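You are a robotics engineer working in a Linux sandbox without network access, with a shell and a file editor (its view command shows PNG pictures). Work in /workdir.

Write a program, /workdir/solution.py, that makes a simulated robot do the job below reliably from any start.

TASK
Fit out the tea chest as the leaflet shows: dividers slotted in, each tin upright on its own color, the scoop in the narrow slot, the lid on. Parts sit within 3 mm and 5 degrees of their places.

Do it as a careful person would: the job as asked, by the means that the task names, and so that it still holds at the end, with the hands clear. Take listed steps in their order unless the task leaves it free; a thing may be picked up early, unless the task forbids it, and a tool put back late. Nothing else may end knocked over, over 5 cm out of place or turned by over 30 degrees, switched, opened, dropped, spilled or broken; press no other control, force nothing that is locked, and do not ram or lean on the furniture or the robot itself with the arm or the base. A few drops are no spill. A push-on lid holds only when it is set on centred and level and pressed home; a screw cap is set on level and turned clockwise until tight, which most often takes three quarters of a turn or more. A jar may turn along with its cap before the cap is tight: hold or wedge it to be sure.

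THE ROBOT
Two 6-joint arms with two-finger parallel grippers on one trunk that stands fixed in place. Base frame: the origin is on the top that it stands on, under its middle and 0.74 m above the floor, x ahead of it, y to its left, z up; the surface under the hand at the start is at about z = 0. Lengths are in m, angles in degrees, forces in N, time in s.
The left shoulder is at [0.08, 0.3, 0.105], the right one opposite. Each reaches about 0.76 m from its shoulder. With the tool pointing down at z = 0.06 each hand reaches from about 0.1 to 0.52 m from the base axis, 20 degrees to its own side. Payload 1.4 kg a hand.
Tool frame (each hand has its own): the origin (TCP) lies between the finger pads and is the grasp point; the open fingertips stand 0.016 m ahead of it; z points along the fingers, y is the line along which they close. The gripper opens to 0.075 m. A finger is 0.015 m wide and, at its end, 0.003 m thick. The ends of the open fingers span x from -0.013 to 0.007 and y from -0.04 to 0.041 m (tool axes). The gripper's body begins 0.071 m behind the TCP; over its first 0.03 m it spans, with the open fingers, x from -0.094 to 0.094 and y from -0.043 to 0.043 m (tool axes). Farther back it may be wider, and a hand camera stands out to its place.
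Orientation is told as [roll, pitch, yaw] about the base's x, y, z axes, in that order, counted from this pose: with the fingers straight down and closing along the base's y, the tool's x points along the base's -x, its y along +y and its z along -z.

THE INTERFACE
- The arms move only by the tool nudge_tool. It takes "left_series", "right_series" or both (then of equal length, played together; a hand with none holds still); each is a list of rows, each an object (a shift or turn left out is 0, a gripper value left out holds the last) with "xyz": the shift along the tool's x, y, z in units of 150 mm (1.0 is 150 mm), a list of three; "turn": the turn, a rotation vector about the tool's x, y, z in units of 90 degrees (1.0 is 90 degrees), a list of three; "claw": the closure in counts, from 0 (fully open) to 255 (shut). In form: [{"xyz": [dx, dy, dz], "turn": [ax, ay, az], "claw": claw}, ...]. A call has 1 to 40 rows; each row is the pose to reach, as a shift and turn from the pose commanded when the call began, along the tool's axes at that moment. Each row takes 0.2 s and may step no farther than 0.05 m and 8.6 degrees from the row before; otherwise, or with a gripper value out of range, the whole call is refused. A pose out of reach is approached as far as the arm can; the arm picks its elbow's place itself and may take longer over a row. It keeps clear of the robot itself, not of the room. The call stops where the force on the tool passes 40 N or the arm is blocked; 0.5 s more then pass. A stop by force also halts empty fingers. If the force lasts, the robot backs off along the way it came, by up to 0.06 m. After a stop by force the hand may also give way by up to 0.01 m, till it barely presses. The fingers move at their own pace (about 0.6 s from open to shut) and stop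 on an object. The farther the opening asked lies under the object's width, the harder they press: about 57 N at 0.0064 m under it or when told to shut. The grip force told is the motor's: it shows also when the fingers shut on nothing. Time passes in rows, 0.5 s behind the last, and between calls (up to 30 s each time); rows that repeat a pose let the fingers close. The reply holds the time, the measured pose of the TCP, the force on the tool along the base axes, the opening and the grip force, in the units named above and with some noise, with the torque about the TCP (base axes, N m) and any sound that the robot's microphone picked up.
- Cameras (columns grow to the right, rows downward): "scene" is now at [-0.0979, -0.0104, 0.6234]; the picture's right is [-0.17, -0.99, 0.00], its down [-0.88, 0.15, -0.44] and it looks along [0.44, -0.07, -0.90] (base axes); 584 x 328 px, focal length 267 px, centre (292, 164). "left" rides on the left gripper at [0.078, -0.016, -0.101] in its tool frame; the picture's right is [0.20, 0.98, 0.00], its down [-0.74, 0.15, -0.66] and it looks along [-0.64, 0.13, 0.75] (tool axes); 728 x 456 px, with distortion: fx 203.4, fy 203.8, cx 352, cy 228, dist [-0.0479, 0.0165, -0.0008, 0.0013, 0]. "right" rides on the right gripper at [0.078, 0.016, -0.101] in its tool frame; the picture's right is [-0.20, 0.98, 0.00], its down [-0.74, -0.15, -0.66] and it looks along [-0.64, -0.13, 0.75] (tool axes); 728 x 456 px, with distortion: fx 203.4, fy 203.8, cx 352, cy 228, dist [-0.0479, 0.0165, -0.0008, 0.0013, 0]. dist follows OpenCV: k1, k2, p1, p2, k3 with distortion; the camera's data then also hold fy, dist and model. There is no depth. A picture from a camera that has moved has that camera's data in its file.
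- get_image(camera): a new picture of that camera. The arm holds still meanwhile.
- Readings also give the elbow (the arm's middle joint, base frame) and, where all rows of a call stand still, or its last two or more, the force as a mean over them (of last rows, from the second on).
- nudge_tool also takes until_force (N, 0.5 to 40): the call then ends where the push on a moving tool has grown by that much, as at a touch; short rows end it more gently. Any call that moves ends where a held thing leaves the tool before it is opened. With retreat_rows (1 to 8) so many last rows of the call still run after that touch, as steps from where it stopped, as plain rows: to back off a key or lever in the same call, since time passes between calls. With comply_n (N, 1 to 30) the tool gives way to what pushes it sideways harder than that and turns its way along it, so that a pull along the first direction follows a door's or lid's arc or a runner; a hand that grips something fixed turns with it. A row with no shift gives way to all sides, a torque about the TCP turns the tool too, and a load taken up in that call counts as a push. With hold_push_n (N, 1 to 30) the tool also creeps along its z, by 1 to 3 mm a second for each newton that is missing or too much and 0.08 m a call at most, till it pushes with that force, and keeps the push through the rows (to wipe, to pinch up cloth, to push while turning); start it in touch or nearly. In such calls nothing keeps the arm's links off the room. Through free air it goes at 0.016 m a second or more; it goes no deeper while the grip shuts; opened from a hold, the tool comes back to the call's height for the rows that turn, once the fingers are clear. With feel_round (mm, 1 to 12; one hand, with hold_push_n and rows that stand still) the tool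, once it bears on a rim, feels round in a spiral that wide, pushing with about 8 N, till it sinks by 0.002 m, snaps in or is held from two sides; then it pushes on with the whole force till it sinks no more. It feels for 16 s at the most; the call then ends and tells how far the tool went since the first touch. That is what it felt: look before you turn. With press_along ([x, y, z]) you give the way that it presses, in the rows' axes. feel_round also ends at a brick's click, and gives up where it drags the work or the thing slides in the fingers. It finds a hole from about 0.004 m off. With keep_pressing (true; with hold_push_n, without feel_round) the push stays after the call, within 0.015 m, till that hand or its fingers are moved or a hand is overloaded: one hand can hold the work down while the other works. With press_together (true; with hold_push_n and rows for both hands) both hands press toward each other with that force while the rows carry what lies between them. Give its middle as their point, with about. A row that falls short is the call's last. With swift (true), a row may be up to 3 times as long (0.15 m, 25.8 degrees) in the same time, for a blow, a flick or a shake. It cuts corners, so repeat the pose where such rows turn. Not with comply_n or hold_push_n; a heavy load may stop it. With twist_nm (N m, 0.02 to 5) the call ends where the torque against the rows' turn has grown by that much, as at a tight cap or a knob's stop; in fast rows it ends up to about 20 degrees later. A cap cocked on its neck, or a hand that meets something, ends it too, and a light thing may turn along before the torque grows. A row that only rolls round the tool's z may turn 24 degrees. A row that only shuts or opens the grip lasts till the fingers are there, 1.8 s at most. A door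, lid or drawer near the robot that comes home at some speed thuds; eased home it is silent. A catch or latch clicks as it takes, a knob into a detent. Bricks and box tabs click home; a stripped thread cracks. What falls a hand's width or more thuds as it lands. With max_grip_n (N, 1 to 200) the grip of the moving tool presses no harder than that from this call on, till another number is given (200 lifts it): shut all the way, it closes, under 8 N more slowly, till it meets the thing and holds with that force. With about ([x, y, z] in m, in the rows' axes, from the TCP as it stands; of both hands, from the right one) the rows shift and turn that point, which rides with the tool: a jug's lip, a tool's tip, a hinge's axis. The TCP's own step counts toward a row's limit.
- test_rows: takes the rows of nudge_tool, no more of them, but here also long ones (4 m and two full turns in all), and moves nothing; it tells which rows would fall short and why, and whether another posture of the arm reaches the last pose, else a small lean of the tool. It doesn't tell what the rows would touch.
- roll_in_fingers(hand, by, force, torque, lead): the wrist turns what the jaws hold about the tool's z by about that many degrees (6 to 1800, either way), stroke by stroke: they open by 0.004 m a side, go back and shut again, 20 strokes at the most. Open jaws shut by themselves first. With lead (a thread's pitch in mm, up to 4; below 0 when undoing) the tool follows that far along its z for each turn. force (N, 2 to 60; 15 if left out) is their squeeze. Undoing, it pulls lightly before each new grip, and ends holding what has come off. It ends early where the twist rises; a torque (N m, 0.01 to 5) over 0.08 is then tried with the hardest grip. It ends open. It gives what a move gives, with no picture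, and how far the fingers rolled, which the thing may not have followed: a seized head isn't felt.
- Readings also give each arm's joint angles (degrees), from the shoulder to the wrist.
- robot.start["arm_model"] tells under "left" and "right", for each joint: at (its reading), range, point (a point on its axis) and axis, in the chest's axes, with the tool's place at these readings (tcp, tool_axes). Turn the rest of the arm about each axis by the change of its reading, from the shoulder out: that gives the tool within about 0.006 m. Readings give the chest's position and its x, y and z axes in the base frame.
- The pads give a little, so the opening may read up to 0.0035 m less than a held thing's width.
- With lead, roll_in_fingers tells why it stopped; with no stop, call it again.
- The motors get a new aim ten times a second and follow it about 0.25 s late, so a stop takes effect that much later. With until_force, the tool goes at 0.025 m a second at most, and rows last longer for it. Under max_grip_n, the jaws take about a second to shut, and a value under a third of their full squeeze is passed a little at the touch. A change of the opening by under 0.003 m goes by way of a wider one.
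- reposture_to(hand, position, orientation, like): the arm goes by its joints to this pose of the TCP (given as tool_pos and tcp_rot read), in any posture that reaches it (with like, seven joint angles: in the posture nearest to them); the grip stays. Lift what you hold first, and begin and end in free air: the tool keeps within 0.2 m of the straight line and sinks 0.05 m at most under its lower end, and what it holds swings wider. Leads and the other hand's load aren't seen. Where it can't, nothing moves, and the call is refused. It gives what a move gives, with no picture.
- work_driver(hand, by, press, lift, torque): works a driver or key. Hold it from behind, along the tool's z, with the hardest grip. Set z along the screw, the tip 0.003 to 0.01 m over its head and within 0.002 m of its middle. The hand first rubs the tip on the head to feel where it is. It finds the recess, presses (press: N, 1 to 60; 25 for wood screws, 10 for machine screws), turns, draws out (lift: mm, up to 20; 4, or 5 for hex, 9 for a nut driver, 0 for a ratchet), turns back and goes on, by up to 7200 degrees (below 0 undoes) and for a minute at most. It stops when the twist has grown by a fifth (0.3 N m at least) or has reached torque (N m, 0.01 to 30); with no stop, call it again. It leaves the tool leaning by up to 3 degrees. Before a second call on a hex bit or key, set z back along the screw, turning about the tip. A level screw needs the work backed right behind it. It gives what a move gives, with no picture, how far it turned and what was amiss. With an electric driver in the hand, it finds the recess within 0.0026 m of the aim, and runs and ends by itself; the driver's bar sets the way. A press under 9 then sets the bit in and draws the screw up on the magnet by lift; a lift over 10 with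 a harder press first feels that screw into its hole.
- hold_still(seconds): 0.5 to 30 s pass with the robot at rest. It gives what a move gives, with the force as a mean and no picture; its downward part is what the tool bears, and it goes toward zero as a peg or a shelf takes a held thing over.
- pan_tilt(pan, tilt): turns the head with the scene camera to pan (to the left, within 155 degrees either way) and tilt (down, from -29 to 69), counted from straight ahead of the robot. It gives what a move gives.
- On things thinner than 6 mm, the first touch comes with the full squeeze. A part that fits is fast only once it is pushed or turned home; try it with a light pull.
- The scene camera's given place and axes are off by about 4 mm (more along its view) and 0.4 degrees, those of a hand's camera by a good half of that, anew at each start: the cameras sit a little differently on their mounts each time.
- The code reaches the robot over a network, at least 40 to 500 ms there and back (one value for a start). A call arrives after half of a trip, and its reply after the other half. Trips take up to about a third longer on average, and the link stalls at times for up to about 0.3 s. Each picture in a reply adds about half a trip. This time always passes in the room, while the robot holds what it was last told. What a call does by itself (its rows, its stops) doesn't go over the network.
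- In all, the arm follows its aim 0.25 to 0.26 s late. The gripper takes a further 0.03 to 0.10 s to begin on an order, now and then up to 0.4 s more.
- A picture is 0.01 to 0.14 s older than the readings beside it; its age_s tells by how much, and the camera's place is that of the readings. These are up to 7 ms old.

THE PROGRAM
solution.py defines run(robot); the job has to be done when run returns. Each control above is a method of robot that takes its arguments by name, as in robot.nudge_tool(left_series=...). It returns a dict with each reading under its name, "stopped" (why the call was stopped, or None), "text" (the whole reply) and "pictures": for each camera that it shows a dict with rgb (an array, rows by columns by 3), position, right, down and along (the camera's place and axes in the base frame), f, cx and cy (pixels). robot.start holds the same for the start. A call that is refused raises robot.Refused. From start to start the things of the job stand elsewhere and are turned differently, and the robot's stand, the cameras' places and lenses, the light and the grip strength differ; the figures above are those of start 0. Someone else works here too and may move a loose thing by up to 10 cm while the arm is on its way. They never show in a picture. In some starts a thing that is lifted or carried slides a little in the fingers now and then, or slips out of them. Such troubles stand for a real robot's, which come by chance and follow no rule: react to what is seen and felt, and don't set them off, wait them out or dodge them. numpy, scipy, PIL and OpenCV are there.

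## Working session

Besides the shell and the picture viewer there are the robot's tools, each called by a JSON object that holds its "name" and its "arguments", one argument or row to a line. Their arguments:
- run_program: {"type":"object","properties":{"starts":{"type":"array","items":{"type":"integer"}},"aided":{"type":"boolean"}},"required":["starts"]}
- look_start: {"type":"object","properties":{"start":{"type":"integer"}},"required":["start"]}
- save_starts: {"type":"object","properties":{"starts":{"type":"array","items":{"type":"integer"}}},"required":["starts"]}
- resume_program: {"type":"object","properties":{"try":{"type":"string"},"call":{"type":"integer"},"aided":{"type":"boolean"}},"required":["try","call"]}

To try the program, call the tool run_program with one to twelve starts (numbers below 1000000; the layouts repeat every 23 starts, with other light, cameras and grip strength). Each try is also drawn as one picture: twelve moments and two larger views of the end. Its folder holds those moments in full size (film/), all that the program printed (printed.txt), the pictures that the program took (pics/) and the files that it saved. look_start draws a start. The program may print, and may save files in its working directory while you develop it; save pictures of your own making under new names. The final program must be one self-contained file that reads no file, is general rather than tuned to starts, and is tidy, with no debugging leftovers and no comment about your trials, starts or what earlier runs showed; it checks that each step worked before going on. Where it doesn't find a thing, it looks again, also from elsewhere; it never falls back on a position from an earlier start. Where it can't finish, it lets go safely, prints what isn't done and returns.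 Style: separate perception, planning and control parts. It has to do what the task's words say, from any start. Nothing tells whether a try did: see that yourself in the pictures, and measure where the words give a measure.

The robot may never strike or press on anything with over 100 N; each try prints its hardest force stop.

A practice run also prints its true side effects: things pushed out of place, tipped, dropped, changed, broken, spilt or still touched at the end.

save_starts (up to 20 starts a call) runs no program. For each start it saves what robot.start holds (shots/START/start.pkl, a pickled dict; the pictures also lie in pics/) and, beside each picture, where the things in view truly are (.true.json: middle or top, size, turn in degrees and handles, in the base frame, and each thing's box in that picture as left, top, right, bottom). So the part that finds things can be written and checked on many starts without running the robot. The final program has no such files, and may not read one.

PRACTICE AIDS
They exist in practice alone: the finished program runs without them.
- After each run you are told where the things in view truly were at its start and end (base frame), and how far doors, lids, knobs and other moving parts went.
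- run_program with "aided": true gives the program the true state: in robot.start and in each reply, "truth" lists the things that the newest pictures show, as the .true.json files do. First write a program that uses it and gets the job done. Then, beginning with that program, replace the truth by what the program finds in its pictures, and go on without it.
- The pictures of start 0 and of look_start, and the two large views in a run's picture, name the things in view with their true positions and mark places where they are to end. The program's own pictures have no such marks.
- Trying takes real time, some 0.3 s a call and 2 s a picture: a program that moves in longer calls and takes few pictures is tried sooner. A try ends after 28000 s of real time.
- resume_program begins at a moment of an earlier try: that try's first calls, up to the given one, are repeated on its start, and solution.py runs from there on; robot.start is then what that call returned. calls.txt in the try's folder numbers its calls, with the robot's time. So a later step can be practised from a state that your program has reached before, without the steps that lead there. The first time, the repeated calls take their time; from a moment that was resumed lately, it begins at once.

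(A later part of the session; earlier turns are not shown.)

View /workdir/view/all0.png

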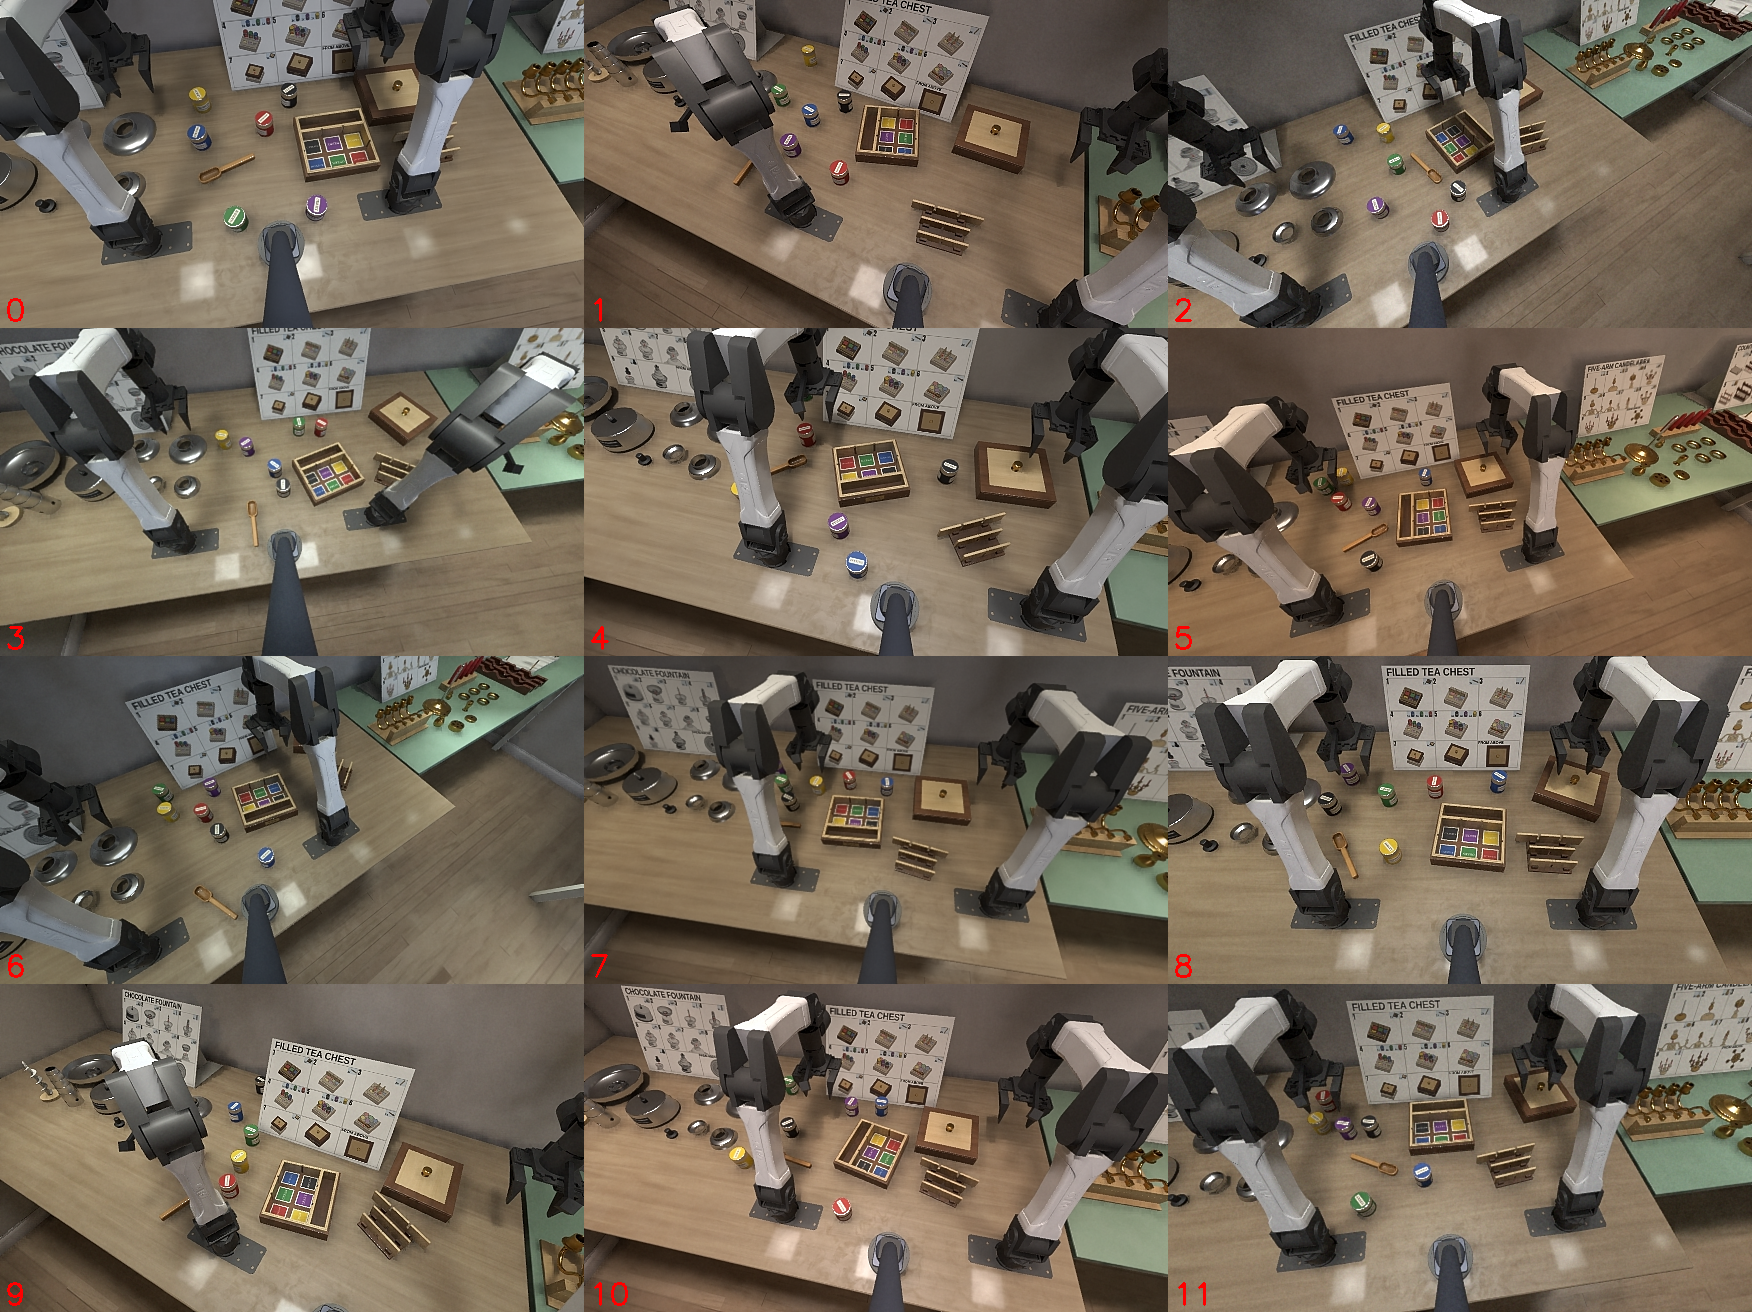

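View /workdir/view/all1.png

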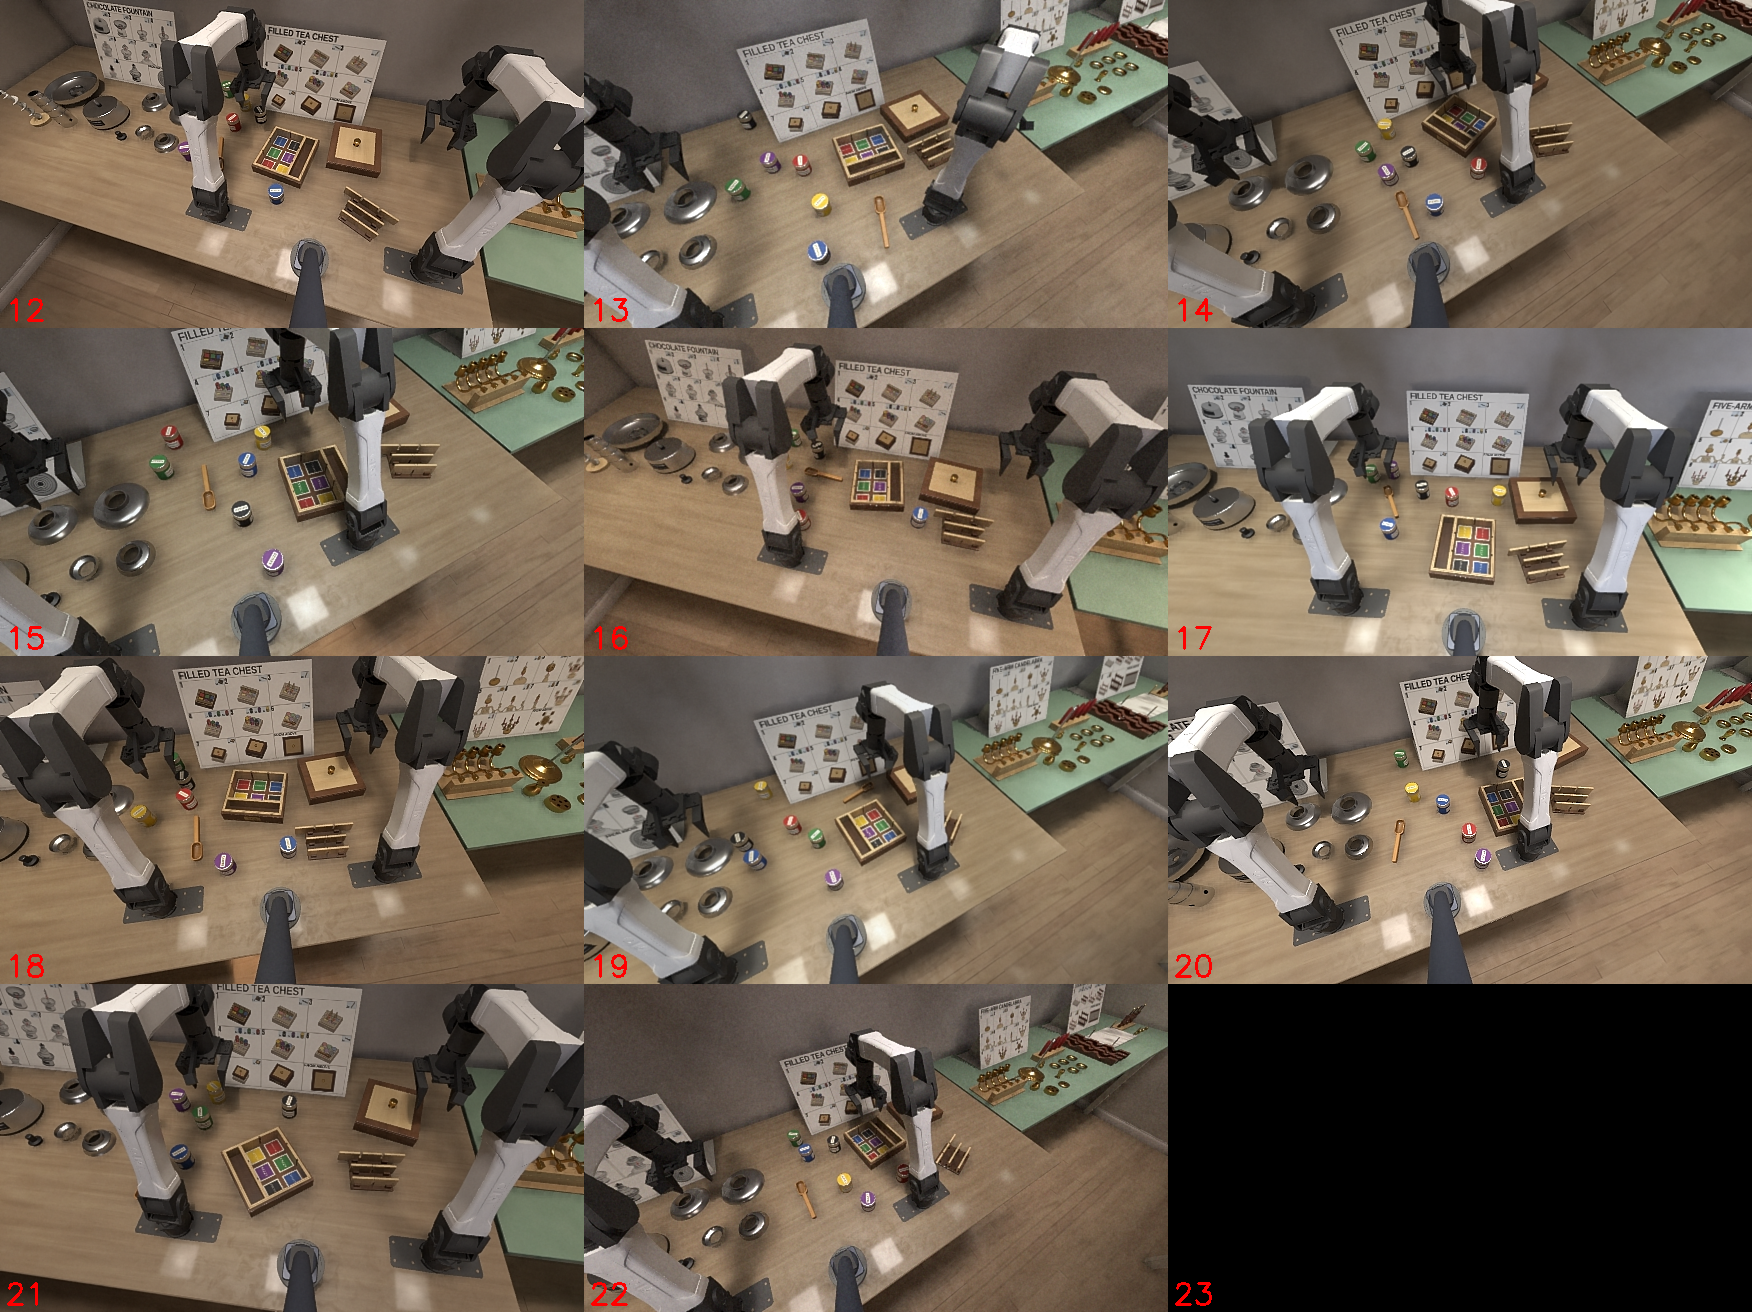

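```bash
cd /workdir; python3 -c "
import json,pickle
for i in range(23):
    T={}
    for c in ['scene','left','right']:
        for t in json.load(open(f'shots/{i}/pics/000_{c}.true.json'))['things']:
            T[(t['name'],tuple(t['centre']))]=t
    s=pickle.load(open(f'shots/{i}/start.pkl','rb'))
    print('==',i,s['left_tool_pos'],s['right_tool_pos'])
    print('; '.join(f\"{t['name'].replace('tea ','')} {t['centre'][0]:.3f},{t['centre'][1]:.3f} y{t['yaw']:.0f}\" + ('' if ('tin' in t['name'] or 'divider' in t['name'] or 'tea' in t['name']) else str(t['size'])) for t in T.values()))
    print({t['name']:t['size'] for t in T.values() if t['name'] in ('tea chest','long divider','short divider','red tea tin','tea scoop','tea chest lid')})
"
```

```text
== 0 [0.3995, 0.2964, 0.1305] [0.3995, -0.2969, 0.1307]
chest 0.235,-0.176 y91; long divider 0.226,-0.417 y-87; short divider 0.190,-0.419 y-87; short divider 0.154,-0.421 y-87; red tin 0.317,-0.002 y-50; green tin 0.071,0.092 y-37; blue tin 0.302,0.170 y-17; yellow tin 0.427,0.166 y22; purple tin 0.067,-0.091 y161; black tin 0.403,-0.082 y121; scoop 0.215,0.107 y108; chest lid 0.370,-0.385 y-90; large tier 0.370,0.370 y-90[0.144, 0.144, 0.033]; small tier 0.205,0.360 y-90[0.09, 0.09, 0.033]; leaflet 0.569,-0.130 y-90[0.42, 0.193, 0.265]; medium tier 0.390,0.535 y-90[0.116, 0.116, 0.033]
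{'tea chest': [0.19, 0.177, 0.046], 'long divider': [0.172, 0.005, 0.038], 'short divider': [0.115, 0.005, 0.038], 'red tea tin': [0.047, 0.047, 0.06], 'tea scoop': [0.15, 0.03, 0.018], 'tea chest lid': [0.19, 0.177, 0.064]}
== 1 [0.1571, 0.5366, 0.13] [0.3991, -0.2968, 0.1305]
chest 0.378,0.193 y-163; long divider 0.200,-0.030 y-83; short divider 0.164,-0.035 y-83; short divider 0.128,-0.039 y-83; red tin 0.193,0.261 y-175; green tin 0.379,0.578 y77; blue tin 0.342,0.440 y-100; yellow tin 0.599,0.603 y-95; purple tin 0.218,0.432 y-173; black tin 0.439,0.371 y112; scoop 0.134,0.517 y4; chest lid 0.491,-0.091 y-90; candelabra arm 0.349,-0.416 y0[0.127, 0.036, 0.077]; candelabra arm 0.349,-0.463 y0[0.127, 0.036, 0.077]; small tier 0.255,0.710 y-90[0.09, 0.09, 0.033]; candelabra arm 0.349,-0.510 y0[0.127, 0.036, 0.077]
{'tea chest': [0.19, 0.177, 0.046], 'long divider': [0.172, 0.005, 0.038], 'short divider': [0.115, 0.005, 0.038], 'red tea tin': [0.047, 0.047, 0.06], 'tea scoop': [0.15, 0.03, 0.018], 'tea chest lid': [0.19, 0.177, 0.064]}
== 2 [0.3993, 0.2966, 0.1301] [0.3991, -0.2966, 0.1307]
chest 0.301,-0.272 y6; long divider 0.221,-0.479 y-102; short divider 0.186,-0.471 y-102; short divider 0.151,-0.464 y-102; red tin 0.078,-0.075 y157; green tin 0.313,-0.038 y-91; blue tin 0.522,0.077 y152; yellow tin 0.454,-0.053 y106; purple tin 0.202,0.062 y-4; black tin 0.131,-0.162 y-162; scoop 0.270,-0.116 y-166; chest lid 0.407,-0.564 y-84; large tier 0.420,0.220 y-90[0.144, 0.144, 0.033]; medium tier 0.440,0.385 y-90[0.116, 0.116, 0.033]; crown 0.275,0.315 y-90[0.058, 0.058, 0.021]; small tier 0.255,0.210 y-90[0.09, 0.09, 0.033]
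{'tea chest': [0.19, 0.177, 0.046], 'long divider': [0.172, 0.005, 0.038], 'short divider': [0.115, 0.005, 0.038], 'red tea tin': [0.047, 0.047, 0.06], 'tea scoop': [0.15, 0.03, 0.018], 'tea chest lid': [0.19, 0.177, 0.064]}
== 3 [0.3989, 0.2971, 0.1302] [0.1572, -0.5365, 0.1307]
chest 0.232,-0.177 y107; long divider 0.225,-0.432 y-124; short divider 0.195,-0.412 y-124; short divider 0.165,-0.391 y-124; red tin 0.424,-0.193 y46; green tin 0.439,-0.111 y-178; blue tin 0.267,0.000 y43; yellow tin 0.418,0.175 y69; purple tin 0.372,0.091 y124; black tin 0.189,-0.019 y175; scoop 0.092,0.088 y2; chest lid 0.439,-0.530 y-151; large tier 0.420,0.320 y-90[0.144, 0.144, 0.033]; small tier 0.255,0.310 y-90[0.09, 0.09, 0.033]; divider rest 0.195,-0.412 y-124; crown 0.275,0.415 y-90[0.058, 0.058, 0.021]
{'tea chest': [0.19, 0.177, 0.046], 'long divider': [0.172, 0.005, 0.038], 'short divider': [0.115, 0.005, 0.038], 'red tea tin': [0.047, 0.047, 0.06], 'tea scoop': [0.15, 0.03, 0.018], 'tea chest lid': [0.19, 0.177, 0.064]}
== 4 [0.3995, 0.2964, 0.13] [0.3993, -0.2972, 0.1307]
chest 0.333,0.134 y-67; long divider 0.228,-0.149 y-62; short divider 0.196,-0.166 y-62; short divider 0.165,-0.183 y-62; red tin 0.415,0.348 y-58; green tin 0.609,0.429 y130; blue tin 0.068,0.098 y-91; yellow tin 0.187,0.435 y-153; purple tin 0.150,0.165 y-46; black tin 0.372,-0.079 y-105; scoop 0.298,0.385 y-49; chest lid 0.416,-0.255 y-86; candelabra arm 0.349,-0.516 y0[0.127, 0.036, 0.077]; leaflet 0.612,0.126 y-88[0.42, 0.193, 0.265]; divider rest 0.196,-0.166 y-62; candelabra arm 0.349,-0.563 y0[0.127, 0.036, 0.077]
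{'tea chest': [0.19, 0.177, 0.046], 'long divider': [0.172, 0.005, 0.038], 'short divider': [0.115, 0.005, 0.038], 'red tea tin': [0.047, 0.047, 0.06], 'tea scoop': [0.15, 0.03, 0.018], 'tea chest lid': [0.19, 0.177, 0.064]}
== 5 [0.3993, 0.2965, 0.1301] [0.3994, -0.2978, 0.1308]
chest 0.275,0.008 y172; long divider 0.246,-0.233 y-98; short divider 0.210,-0.228 y-98; short divider 0.175,-0.223 y-98; red tin 0.404,0.284 y77; green tin 0.496,0.354 y1; blue tin 0.437,-0.026 y153; yellow tin 0.527,0.282 y-6; purple tin 0.356,0.181 y-25; black tin 0.158,0.183 y100; scoop 0.250,0.207 y-71; chest lid 0.406,-0.251 y-89; divider rest 0.210,-0.228 y-98; large tier 0.420,0.520 y-90[0.144, 0.144, 0.033]; small tier 0.255,0.510 y-90[0.09, 0.09, 0.033]; candelabra arm 0.349,-0.616 y0[0.127, 0.036, 0.077]
{'tea chest': [0.19, 0.177, 0.046], 'long divider': [0.172, 0.005, 0.038], 'short divider': [0.115, 0.005, 0.038], 'red tea tin': [0.047, 0.047, 0.06], 'tea scoop': [0.15, 0.03, 0.018], 'tea chest lid': [0.19, 0.177, 0.064]}
== 6 [0.3991, 0.2965, 0.1198] [0.4001, -0.2969, 0.1306]
chest 0.296,-0.174 y-100; long divider 0.284,-0.458 y-54; short divider 0.254,-0.479 y-54; short divider 0.225,-0.500 y-54; red tin 0.356,0.025 y-106; green tin 0.513,0.118 y-136; blue tin 0.103,-0.078 y104; yellow tin 0.423,0.124 y57; purple tin 0.443,-0.041 y-94; black tin 0.256,0.009 y-23; scoop 0.073,0.105 y26; chest lid 0.485,-0.531 y-35; large tier 0.420,0.320 y-90[0.144, 0.144, 0.033]; small tier 0.255,0.310 y-90[0.09, 0.09, 0.033]; crown 0.275,0.415 y-90[0.058, 0.058, 0.021]; medium tier 0.440,0.485 y-90[0.116, 0.116, 0.033]
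{'tea chest': [0.19, 0.177, 0.046], 'long divider': [0.172, 0.005, 0.038], 'short divider': [0.115, 0.005, 0.038], 'red tea tin': [0.047, 0.047, 0.06], 'tea scoop': [0.15, 0.03, 0.018], 'tea chest lid': [0.19, 0.177, 0.064]}
== 7 [0.3994, 0.2961, 0.116] [0.3995, -0.2966, 0.1308]
chest 0.271,0.125 y-88; long divider 0.197,-0.093 y-100; short divider 0.162,-0.086 y-100; short divider 0.126,-0.080 y-100; red tin 0.436,0.175 y-142; green tin 0.386,0.415 y73; blue tin 0.424,0.033 y11; yellow tin 0.394,0.288 y-10; purple tin 0.460,0.469 y-21; black tin 0.310,0.362 y-111; scoop 0.230,0.382 y91; chest lid 0.401,-0.165 y-90; candelabra arm 0.349,-0.516 y0[0.127, 0.036, 0.077]; leaflet 0.619,0.120 y-90[0.42, 0.193, 0.265]; candelabra arm 0.349,-0.563 y0[0.127, 0.036, 0.077]; candelabra arm 0.349,-0.610 y0[0.127, 0.036, 0.077]
{'tea chest': [0.19, 0.177, 0.046], 'long divider': [0.172, 0.005, 0.038], 'short divider': [0.115, 0.005, 0.038], 'red tea tin': [0.047, 0.047, 0.06], 'tea scoop': [0.15, 0.03, 0.018], 'tea chest lid': [0.19, 0.177, 0.064]}
== 8 [0.3996, 0.2966, 0.1299] [0.3996, -0.2969, 0.1308]
chest 0.261,-0.021 y83; long divider 0.247,-0.229 y-94; short divider 0.211,-0.227 y-94; short divider 0.175,-0.224 y-94; red tin 0.424,0.084 y-6; green tin 0.392,0.223 y75; blue tin 0.445,-0.110 y-131; yellow tin 0.207,0.186 y43; purple tin 0.477,0.357 y39; black tin 0.359,0.387 y-110; scoop 0.208,0.311 y33; chest lid 0.435,-0.335 y65; divider rest 0.211,-0.227 y-94; large tier 0.420,0.520 y-90[0.144, 0.144, 0.033]; small tier 0.255,0.510 y-90[0.09, 0.09, 0.033]; candelabra arm 0.349,-0.616 y0[0.127, 0.036, 0.077]
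{'tea chest': [0.19, 0.177, 0.046], 'long divider': [0.172, 0.005, 0.038], 'short divider': [0.115, 0.005, 0.038], 'red tea tin': [0.047, 0.047, 0.06], 'tea scoop': [0.15, 0.03, 0.018], 'tea chest lid': [0.19, 0.177, 0.064]}
== 9 [0.1572, 0.537, 0.1319] [0.3993, -0.2974, 0.1309]
chest 0.254,0.184 y11; long divider 0.303,-0.063 y-118; short divider 0.271,-0.046 y-118; short divider 0.240,-0.028 y-118; red tin 0.185,0.375 y-148; green tin 0.378,0.426 y89; blue tin 0.451,0.540 y-3; yellow tin 0.271,0.398 y-16; purple tin 0.221,0.562 y143; black tin 0.629,0.542 y-104; scoop 0.103,0.463 y-19; chest lid 0.463,-0.097 y-4; candelabra arm 0.349,-0.416 y0[0.127, 0.036, 0.077]; candelabra arm 0.349,-0.463 y0[0.127, 0.036, 0.077]; small tier 0.255,0.710 y-90[0.09, 0.09, 0.033]; candelabra arm 0.349,-0.510 y0[0.127, 0.036, 0.077]
{'tea chest': [0.19, 0.177, 0.046], 'long divider': [0.172, 0.005, 0.038], 'short divider': [0.115, 0.005, 0.038], 'red tea tin': [0.047, 0.047, 0.06], 'tea scoop': [0.15, 0.03, 0.018], 'tea chest lid': [0.19, 0.177, 0.064]}
== 10 [0.3992, 0.2961, 0.1302] [0.3995, -0.2969, 0.1306]
chest 0.290,0.098 y167; long divider 0.257,-0.138 y-106; short divider 0.222,-0.128 y-106; short divider 0.188,-0.118 y-106; red tin 0.085,0.139 y46; green tin 0.518,0.468 y-101; blue tin 0.475,0.103 y89; yellow tin 0.182,0.488 y-172; purple tin 0.455,0.208 y166; black tin 0.323,0.389 y133; scoop 0.219,0.352 y81; chest lid 0.407,-0.134 y-94; candelabra arm 0.349,-0.516 y0[0.127, 0.036, 0.077]; divider rest 0.222,-0.128 y-106; leaflet 0.619,0.120 y-90[0.42, 0.193, 0.265]; candelabra arm 0.349,-0.563 y0[0.127, 0.036, 0.077]
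{'tea chest': [0.19, 0.177, 0.046], 'long divider': [0.172, 0.005, 0.038], 'short divider': [0.115, 0.005, 0.038], 'red tea tin': [0.047, 0.047, 0.06], 'tea scoop': [0.15, 0.03, 0.018], 'tea chest lid': [0.19, 0.177, 0.064]}
== 11 [0.3996, 0.2967, 0.1298] [0.3993, -0.2964, 0.1309]
chest 0.384,-0.010 y89; long divider 0.255,-0.186 y-83; short divider 0.219,-0.191 y-83; short divider 0.183,-0.195 y-83; red tin 0.522,0.348 y-175; green tin 0.152,0.201 y-144; blue tin 0.213,0.050 y110; yellow tin 0.430,0.354 y46; purple tin 0.399,0.272 y74; black tin 0.397,0.198 y-101; scoop 0.279,0.190 y-118; chest lid 0.478,-0.354 y-172; divider rest 0.219,-0.191 y-83; large tier 0.420,0.520 y-90[0.144, 0.144, 0.033]; small tier 0.255,0.510 y-90[0.09, 0.09, 0.033]; candelabra arm 0.349,-0.616 y0[0.127, 0.036, 0.077]
{'tea chest': [0.19, 0.177, 0.046], 'long divider': [0.172, 0.005, 0.038], 'short divider': [0.115, 0.005, 0.038], 'red tea tin': [0.047, 0.047, 0.06], 'tea scoop': [0.15, 0.03, 0.018], 'tea chest lid': [0.19, 0.177, 0.064]}
== 12 [0.3996, 0.2967, 0.137] [0.4, -0.2969, 0.1305]
chest 0.310,0.151 y-7; long divider 0.195,-0.143 y-113; short divider 0.162,-0.129 y-113; short divider 0.129,-0.115 y-113; red tin 0.396,0.389 y-22; green tin 0.568,0.491 y-41; blue tin 0.153,0.140 y-74; yellow tin 0.510,0.391 y15; purple tin 0.226,0.488 y116; black tin 0.462,0.304 y-136; scoop 0.261,0.387 y-158; chest lid 0.404,-0.076 y1; candelabra arm 0.349,-0.516 y0[0.127, 0.036, 0.077]; leaflet 0.619,0.120 y-90[0.42, 0.193, 0.265]; candelabra arm 0.349,-0.563 y0[0.127, 0.036, 0.077]; divider rest 0.162,-0.129 y-113
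{'tea chest': [0.19, 0.177, 0.046], 'long divider': [0.172, 0.005, 0.038], 'short divider': [0.115, 0.005, 0.038], 'red tea tin': [0.047, 0.047, 0.06], 'tea scoop': [0.15, 0.03, 0.018], 'tea chest lid': [0.19, 0.177, 0.064]}
== 13 [0.3987, 0.2967, 0.1309] [0.1741, -0.5307, 0.1309]
chest 0.331,-0.219 y-95; long divider 0.278,-0.426 y-89; short divider 0.242,-0.426 y-89; short divider 0.206,-0.427 y-89; red tin 0.371,-0.014 y167; green tin 0.373,0.178 y133; blue tin 0.097,0.025 y-179; yellow tin 0.217,-0.023 y-65; purple tin 0.427,0.072 y156; black tin 0.654,0.106 y-47; scoop 0.108,-0.158 y-18; chest lid 0.414,-0.450 y-88; large tier 0.420,0.320 y-90[0.144, 0.144, 0.033]; divider rest 0.242,-0.426 y-89; small tier 0.255,0.310 y-90[0.09, 0.09, 0.033]; crown 0.275,0.415 y-90[0.058, 0.058, 0.021]
{'tea chest': [0.19, 0.177, 0.046], 'long divider': [0.172, 0.005, 0.038], 'short divider': [0.115, 0.005, 0.038], 'red tea tin': [0.047, 0.047, 0.06], 'tea scoop': [0.15, 0.03, 0.018], 'tea chest lid': [0.19, 0.177, 0.064]}
== 14 [0.3969, 0.2967, 0.1315] [0.3994, -0.2967, 0.1307]
chest 0.356,-0.279 y-157; long divider 0.188,-0.518 y-109; short divider 0.154,-0.506 y-109; short divider 0.120,-0.495 y-109; red tin 0.168,-0.240 y-39; green tin 0.391,0.037 y-63; blue tin 0.127,-0.077 y-112; yellow tin 0.445,-0.051 y-124; purple tin 0.277,0.002 y-173; black tin 0.306,-0.077 y-83; scoop 0.148,0.000 y-2; chest lid 0.451,-0.580 y-170; large tier 0.420,0.220 y-90[0.144, 0.144, 0.033]; medium tier 0.440,0.385 y-90[0.116, 0.116, 0.033]; crown 0.275,0.315 y-90[0.058, 0.058, 0.021]; small tier 0.255,0.210 y-90[0.09, 0.09, 0.033]
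{'tea chest': [0.19, 0.177, 0.046], 'long divider': [0.172, 0.005, 0.038], 'short divider': [0.115, 0.005, 0.038], 'red tea tin': [0.047, 0.047, 0.06], 'tea scoop': [0.15, 0.03, 0.018], 'tea chest lid': [0.19, 0.177, 0.064]}
== 15 [0.3997, 0.2963, 0.1302] [0.3992, -0.2967, 0.1305]
chest 0.245,-0.281 y-9; long divider 0.223,-0.568 y-116; short divider 0.191,-0.552 y-116; short divider 0.158,-0.536 y-116; red tin 0.568,0.038 y155; green tin 0.469,0.090 y-117; blue tin 0.372,-0.127 y138; yellow tin 0.447,-0.204 y-172; purple tin 0.088,-0.077 y127; black tin 0.235,-0.059 y83; scoop 0.370,-0.003 y170; chest lid 0.413,-0.560 y-88; large tier 0.420,0.220 y-90[0.144, 0.144, 0.033]; medium tier 0.440,0.385 y-90[0.116, 0.116, 0.033]; crown 0.275,0.315 y-90[0.058, 0.058, 0.021]; small tier 0.255,0.210 y-90[0.09, 0.09, 0.033]
{'tea chest': [0.19, 0.177, 0.046], 'long divider': [0.172, 0.005, 0.038], 'short divider': [0.115, 0.005, 0.038], 'red tea tin': [0.047, 0.047, 0.06], 'tea scoop': [0.15, 0.03, 0.018], 'tea chest lid': [0.19, 0.177, 0.064]}
== 16 [0.3994, 0.297, 0.1353] [0.3996, -0.2967, 0.1305]
chest 0.353,0.109 y10; long divider 0.277,-0.175 y-90; short divider 0.241,-0.175 y-90; short divider 0.205,-0.174 y-90; red tin 0.161,0.308 y-136; green tin 0.500,0.485 y81; blue tin 0.247,-0.043 y175; yellow tin 0.381,0.473 y109; purple tin 0.256,0.354 y104; black tin 0.456,0.365 y-43; scoop 0.360,0.314 y85; chest lid 0.410,-0.140 y83; candelabra arm 0.349,-0.516 y0[0.127, 0.036, 0.077]; divider rest 0.241,-0.175 y-90; candelabra arm 0.349,-0.563 y0[0.127, 0.036, 0.077]; leaflet 0.619,0.120 y-90[0.42, 0.193, 0.265]
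{'tea chest': [0.19, 0.177, 0.046], 'long divider': [0.172, 0.005, 0.038], 'short divider': [0.115, 0.005, 0.038], 'red tea tin': [0.047, 0.047, 0.06], 'tea scoop': [0.15, 0.03, 0.018], 'tea chest lid': [0.19, 0.177, 0.064]}
== 17 [0.3995, 0.2961, 0.1274] [0.3998, -0.2965, 0.1308]
chest 0.220,0.006 y176; long divider 0.224,-0.204 y-78; short divider 0.189,-0.212 y-78; short divider 0.153,-0.220 y-78; red tin 0.398,0.057 y27; green tin 0.492,0.366 y-91; blue tin 0.261,0.239 y-102; yellow tin 0.412,-0.103 y78; purple tin 0.516,0.293 y-103; black tin 0.424,0.164 y-73; scoop 0.385,0.270 y28; chest lid 0.413,-0.247 y-86; large tier 0.420,0.520 y-90[0.144, 0.144, 0.033]; divider rest 0.189,-0.212 y-78; small tier 0.255,0.510 y-90[0.09, 0.09, 0.033]; candelabra arm 0.349,-0.616 y0[0.127, 0.036, 0.077]
{'tea chest': [0.19, 0.177, 0.046], 'long divider': [0.172, 0.005, 0.038], 'short divider': [0.115, 0.005, 0.038], 'red tea tin': [0.047, 0.047, 0.06], 'tea scoop': [0.15, 0.03, 0.018], 'tea chest lid': [0.19, 0.177, 0.064]}
== 18 [0.3994, 0.2963, 0.1327] [0.3994, -0.2971, 0.1311]
chest 0.360,0.035 y-103; long divider 0.205,-0.154 y-93; short divider 0.169,-0.152 y-93; short divider 0.133,-0.150 y-93; red tin 0.369,0.255 y52; green tin 0.538,0.311 y2; blue tin 0.158,-0.041 y3; yellow tin 0.324,0.380 y-47; purple tin 0.134,0.133 y-6; black tin 0.447,0.268 y-176; scoop 0.240,0.224 y-176; chest lid 0.404,-0.221 y-86; large tier 0.420,0.520 y-90[0.144, 0.144, 0.033]; small tier 0.255,0.510 y-90[0.09, 0.09, 0.033]; divider rest 0.169,-0.152 y-93; candelabra arm 0.349,-0.616 y0[0.127, 0.036, 0.077]
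{'tea chest': [0.19, 0.177, 0.046], 'long divider': [0.172, 0.005, 0.038], 'short divider': [0.115, 0.005, 0.038], 'red tea tin': [0.047, 0.047, 0.06], 'tea scoop': [0.15, 0.03, 0.018], 'tea chest lid': [0.19, 0.177, 0.064]}
== 19 [0.3998, 0.2964, 0.1303] [0.3997, -0.2967, 0.1307]
chest 0.269,-0.192 y-174; long divider 0.199,-0.416 y-56; short divider 0.139,-0.457 y-56; red tin 0.397,0.042 y-27; green tin 0.308,-0.018 y-63; blue tin 0.318,0.177 y-10; yellow tin 0.611,0.105 y162; purple tin 0.150,-0.022 y178; black tin 0.405,0.207 y-175; scoop 0.455,-0.230 y-76; chest lid 0.405,-0.469 y-90; large tier 0.420,0.320 y-90[0.144, 0.144, 0.033]; small tier 0.255,0.310 y-90[0.09, 0.09, 0.033]; crown 0.275,0.415 y-90[0.058, 0.058, 0.021]; medium tier 0.440,0.485 y-90[0.116, 0.116, 0.033]; leaflet 0.619,-0.180 y-90[0.42, 0.193, 0.265]
{'tea chest': [0.19, 0.177, 0.046], 'long divider': [0.172, 0.005, 0.038], 'short divider': [0.115, 0.005, 0.038], 'red tea tin': [0.047, 0.047, 0.06], 'tea scoop': [0.15, 0.03, 0.018], 'tea chest lid': [0.19, 0.177, 0.064]}
== 20 [0.4001, 0.2966, 0.1228] [0.3997, -0.2969, 0.1307]
chest 0.229,-0.320 y-4; long divider 0.217,-0.542 y-113; short divider 0.184,-0.527 y-113; short divider 0.151,-0.513 y-113; red tin 0.169,-0.139 y-11; green tin 0.571,0.000 y-114; blue tin 0.303,-0.094 y63; yellow tin 0.389,-0.007 y-93; purple tin 0.075,-0.148 y147; black tin 0.386,-0.361 y-6; scoop 0.232,0.084 y-19; chest lid 0.435,-0.631 y-79; large tier 0.420,0.220 y-90[0.144, 0.144, 0.033]; medium tier 0.440,0.385 y-90[0.116, 0.116, 0.033]; crown 0.275,0.315 y-90[0.058, 0.058, 0.021]; small tier 0.255,0.210 y-90[0.09, 0.09, 0.033]
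{'tea chest': [0.19, 0.177, 0.046], 'long divider': [0.172, 0.005, 0.038], 'short divider': [0.115, 0.005, 0.038], 'red tea tin': [0.047, 0.047, 0.06], 'tea scoop': [0.15, 0.03, 0.018], 'tea chest lid': [0.19, 0.177, 0.064]}
== 21 [0.4, 0.2963, 0.13] [0.3998, -0.2969, 0.1306]
chest 0.223,0.115 y-144; long divider 0.289,-0.158 y-86; short divider 0.253,-0.161 y-86; short divider 0.217,-0.164 y-86; red tin 0.333,0.489 y-109; green tin 0.359,0.327 y-158; blue tin 0.223,0.338 y135; yellow tin 0.463,0.316 y-127; purple tin 0.418,0.417 y-91; black tin 0.433,0.080 y172; scoop 0.176,0.415 y-180; chest lid 0.467,-0.223 y-14; candelabra arm 0.349,-0.516 y0[0.127, 0.036, 0.077]; divider rest 0.253,-0.161 y-86; leaflet 0.619,0.120 y-90[0.42, 0.193, 0.265]; candelabra arm 0.349,-0.563 y0[0.127, 0.036, 0.077]
{'tea chest': [0.19, 0.177, 0.046], 'long divider': [0.172, 0.005, 0.038], 'short divider': [0.115, 0.005, 0.038], 'red tea tin': [0.047, 0.047, 0.06], 'tea scoop': [0.15, 0.03, 0.018], 'tea chest lid': [0.19, 0.177, 0.064]}
== 22 [0.3994, 0.2961, 0.1244] [0.3998, -0.2968, 0.1307]
chest 0.350,-0.281 y7; long divider 0.165,-0.489 y-66; short divider 0.132,-0.503 y-66; short divider 0.099,-0.518 y-66; red tin 0.160,-0.289 y76; green tin 0.513,-0.005 y-128; blue tin 0.419,-0.023 y84; yellow tin 0.230,-0.096 y1; purple tin 0.132,-0.133 y-23; black tin 0.406,-0.129 y147; scoop 0.253,0.039 y2; chest lid 0.416,-0.528 y-90; large tier 0.420,0.220 y-90[0.144, 0.144, 0.033]; medium tier 0.440,0.385 y-90[0.116, 0.116, 0.033]; crown 0.275,0.315 y-90[0.058, 0.058, 0.021]; small tier 0.255,0.210 y-90[0.09, 0.09, 0.033]
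{'tea chest': [0.19, 0.177, 0.046], 'long divider': [0.172, 0.005, 0.038], 'short divider': [0.115, 0.005, 0.038], 'red tea tin': [0.047, 0.047, 0.06], 'tea scoop': [0.15, 0.03, 0.018], 'tea chest lid': [0.19, 0.177, 0.064]}
```

{"name": "look_start", "arguments": {
  "start": 8
}}

```text
time_s: 0.0
left_tool_pos: [0.3996, 0.2966, 0.1299]
left_tcp_rot: [-0.5, -0.5, 0.5]
left_contact_force: [-1.5, 0.2, -0.5]
left_torque: [-0.03, 0.0, 0.04]
left_width: 0.075
left_grip_force: 0.1
left_joint angles: [0.3, 24.8, 0.0, 73.0, 81.7, 89.5, 0.8]
left_elbow: [0.191, 0.2989, 0.345]
right_tool_pos: [0.3996, -0.2969, 0.1308]
right_tcp_rot: [0.4, -0.4, -0.4]
right_contact_force: [-0.6, 0.4, 0.3]
right_torque: [0.02, 0.02, -0.01]
right_width: 0.075
right_grip_force: 0.1
right_joint angles: [0.2, 24.9, 0.0, 72.8, 81.9, 89.6, 0.6]
right_elbow: [0.1911, -0.2991, 0.3451]
chest position: [-0.0, 0.0001, 0.1052]
chest axes: [[1.0, 0.0, 0.0], [0.0, 1.0, 0.0], [0.0, 0.0, 1.0]]
head pan, tilt: [0.1, 56.5]
pictures: runs/003_start8/pics/000_scene.png, runs/003_start8/pics/000_right.png, runs/003_start8/pics/000_left.png
```

View /workdir/runs/003_start8/pics/000_scene.png

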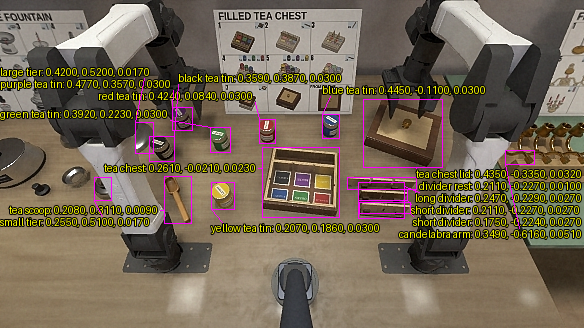

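```bash
cd /workdir; python3 -c "
import pickle,cv2,numpy as np,json
s=pickle.load(open(f'shots/8/start.pkl','rb'))
im=s['pictures']['scene']['rgb'][:,:,::-1].copy()
cv2.imwrite('view/a.png',cv2.resize(im[0:240,180:460],None,fx=4,fy=4,interpolation=cv2.INTER_CUBIC))
for t in json.load(open('shots/8/pics/000_scene.true.json'))['things']: print(t)
"; ls runs/*
```

```text
{'name': 'tea chest', 'centre': [0.261, -0.021, 0.023], 'size': [0.19, 0.177, 0.046], 'yaw': 83.0, 'tilt': 0, 'foot_top_z': [0.0, 0.046], 'box': [262, 147, 339, 217]}
{'name': 'long divider', 'centre': [0.247, -0.229, 0.027], 'size': [0.172, 0.005, 0.038], 'yaw': -94.0, 'tilt': 0, 'foot_top_z': [0.008, 0.046], 'box': [347, 177, 416, 189]}
{'name': 'short divider', 'centre': [0.211, -0.227, 0.027], 'size': [0.115, 0.005, 0.038], 'yaw': -94.0, 'tilt': 0, 'foot_top_z': [0.008, 0.046], 'box': [358, 189, 407, 200]}
{'name': 'short divider', 'centre': [0.175, -0.224, 0.027], 'size': [0.115, 0.005, 0.038], 'yaw': -94.0, 'tilt': 0, 'foot_top_z': [0.008, 0.046], 'box': [359, 202, 410, 213]}
{'name': 'red tea tin', 'centre': [0.424, 0.084, 0.03], 'size': [0.047, 0.047, 0.06], 'yaw': -6.0, 'tilt': 0, 'foot_top_z': [0.0, 0.06], 'box': [259, 119, 275, 143]}
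{'name': 'green tea tin', 'centre': [0.392, 0.223, 0.03], 'size': [0.047, 0.047, 0.06], 'yaw': 75.0, 'tilt': 0, 'foot_top_z': [0.0, 0.06], 'box': [210, 127, 230, 152]}
{'name': 'blue tea tin', 'centre': [0.445, -0.11, 0.03], 'size': [0.047, 0.047, 0.06], 'yaw': -131.0, 'tilt': 0, 'foot_top_z': [0.0, 0.06], 'box': [322, 114, 339, 138]}
{'name': 'yellow tea tin', 'centre': [0.207, 0.186, 0.03], 'size': [0.047, 0.047, 0.06], 'yaw': 43.0, 'tilt': 0, 'foot_top_z': [0.0, 0.06], 'box': [211, 182, 234, 209]}
{'name': 'purple tea tin', 'centre': [0.477, 0.357, 0.03], 'size': [0.047, 0.047, 0.06], 'yaw': 39.0, 'tilt': 0, 'foot_top_z': [0.0, 0.06], 'box': [172, 107, 192, 130]}
{'name': 'black tea tin', 'centre': [0.359, 0.387, 0.03], 'size': [0.047, 0.047, 0.06], 'yaw': -110.0, 'tilt': 0, 'foot_top_z': [0.0, 0.06], 'box': [149, 136, 174, 161]}
{'name': 'tea scoop', 'centre': [0.208, 0.311, 0.009], 'size': [0.15, 0.03, 0.018], 'yaw': 33.0, 'tilt': 0, 'foot_top_z': [0.0, 0.018], 'box': [164, 176, 191, 223]}
{'name': 'tea chest lid', 'centre': [0.435, -0.335, 0.032], 'size': [0.19, 0.177, 0.064], 'yaw': 65.0, 'tilt': 0, 'foot_top_z': [0.0, 0.064], 'box': [363, 99, 442, 167]}
{'name': 'divider rest', 'centre': [0.211, -0.227, 0.01], 'size': [0.11, 0.1, 0.02], 'yaw': -94.0, 'tilt': 0, 'foot_top_z': [0.0, 0.02], 'box': [358, 182, 404, 218]}
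{'name': 'large tier', 'centre': [0.42, 0.52, 0.017], 'size': [0.144, 0.144, 0.033], 'yaw': -90.0, 'tilt': 0, 'foot_top_z': [0.0, 0.033], 'box': [135, 122, 153, 153]}
{'name': 'small tier', 'centre': [0.255, 0.51, 0.017], 'size': [0.09, 0.09, 0.033], 'yaw': -90.0, 'tilt': 0, 'foot_top_z': [0.0, 0.033], 'box': [94, 177, 111, 200]}
{'name': 'candelabra arm', 'centre': [0.349, -0.616, 0.051], 'size': [0.127, 0.036, 0.077], 'yaw': 0.0, 'tilt': 4, 'foot_top_z': [0.008, 0.093], 'box': [505, 150, 534, 164]}
pics
```

View /workdir/view/a.png

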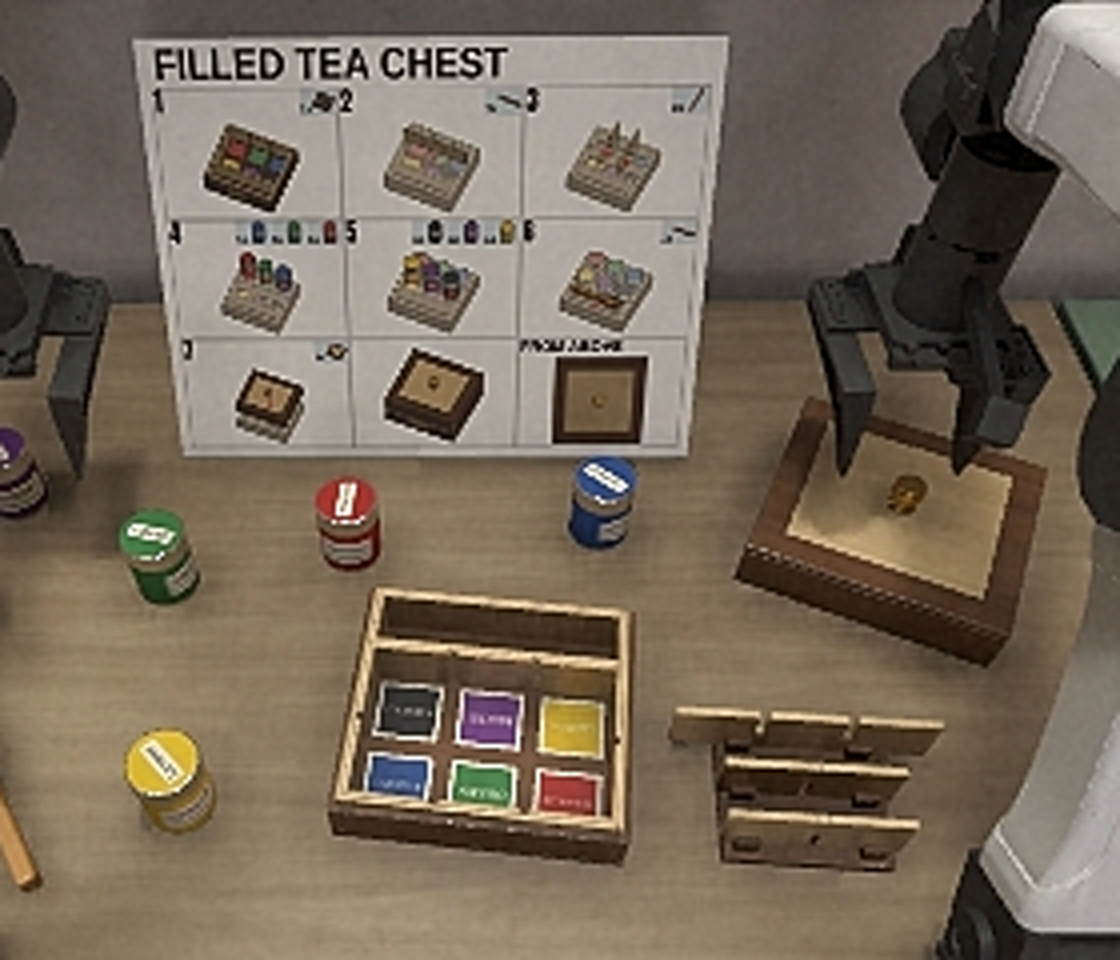

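```bash
cd /workdir; cat > solution.py <<'EOF'
import numpy as np, pickle, os, sys, time
from scipy.spatial.transform import Rotation as Rot
R0=np.diag([-1.,1,-1])
def rpy(a): return Rot.from_euler('xyz',a,degrees=True).as_matrix()@R0
LOG=[]
def run(robot):
    print(os.getcwd(), os.listdir('.'), os.path.exists('/workdir/dev'), [m for m in dir(robot) if not m.startswith('_')])
    cmd={h:(np.array(robot.start[h+'_tool_pos']),rpy(robot.start[h+'_tcp_rot'])) for h in ('left','right')}
    def go(h,p,a,claw=None):
        p0,Ra=cmd[h]; p=np.array(p,float); R=rpy(a)
        d=Ra.T@(p-p0); w=Rot.from_matrix(Ra.T@R).as_rotvec(degrees=True)
        n=int(max(np.linalg.norm(d)/0.03,np.linalg.norm(w)/7,1))+1
        rows=[{'xyz':list(d*k/n/0.15),'turn':list(w*k/n/90)} for k in range(1,n+1)]
        t=time.time()
        r=robot.nudge_tool(**{h+'_series':rows})
        cmd[h]=(p,R)
        print(h,p,a,'->',r[h+'_tool_pos'],r[h+'_tcp_rot'],r[h+'_contact_force'],r['stopped'],list(r['pictures']),r['time_s'],round(time.time()-t,2))
        return r
    def pic(c):
        t=time.time()
        r=robot.get_image(camera=c); LOG.append(r); print('pic',round(time.time()-t,2)); return r
    r=go('right',[0.35,-0.2,0.22],[0,0,0]); print(r['text'])
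    r=go('right',[0.28,-0.02,0.18],[0,0,0]); r=pic('right'); print(r['text']); print(r.keys())
    go('right',[0.29,-0.02,0.10],[0,0,0]); pic('right')
    go('right',[0.26,-0.02,0.08],[0,0,0]); pic('right')
    go('right',[0.30,-0.02,0.08],[0,25,0]); pic('right')
    go('right',[0.26,-0.02,0.08],[0,0,80]); pic('right')
    go('right',[0.26,-0.02,0.15],[0,0,40])
    go('right',[0.22,-0.227,0.14],[0,0,0]); pic('right')
    go('right',[0.22,-0.227,0.08],[0,0,0]); pic('right')
    go('right',[0.22,-0.227,0.08],[0,0,80]); pic('right')
    go('right',[0.22,-0.227,0.15],[0,0,0])
    go('right',[0.40,-0.33,0.13],[0,0,0]); pic('right')
    go('right',[0.42,-0.1,0.2],[0,-20,20]); pic('right')
    go('right',[0.48,-0.03,0.2],[0,-35,10]); pic('right')
    go('right',[0.35,-0.25,0.2],[0,0,0])
    go('left',[0.39,0.29,0.18],[0,0,0])
    go('left',[0.23,0.31,0.15],[0,0,0]); pic('left')
    go('left',[0.23,0.31,0.07],[0,0,30]); pic('left')
    go('left',[0.23,0.31,0.07],[0,0,-60]); pic('left')
    go('left',[0.23,0.25,0.15],[0,0,0])
    go('left',[0.207,0.186,0.10],[0,0,0]); pic('left')
    pic('scene')
    pickle.dump(LOG,open('log.pkl','wb'))
EOF
```

```text
(no output)
```

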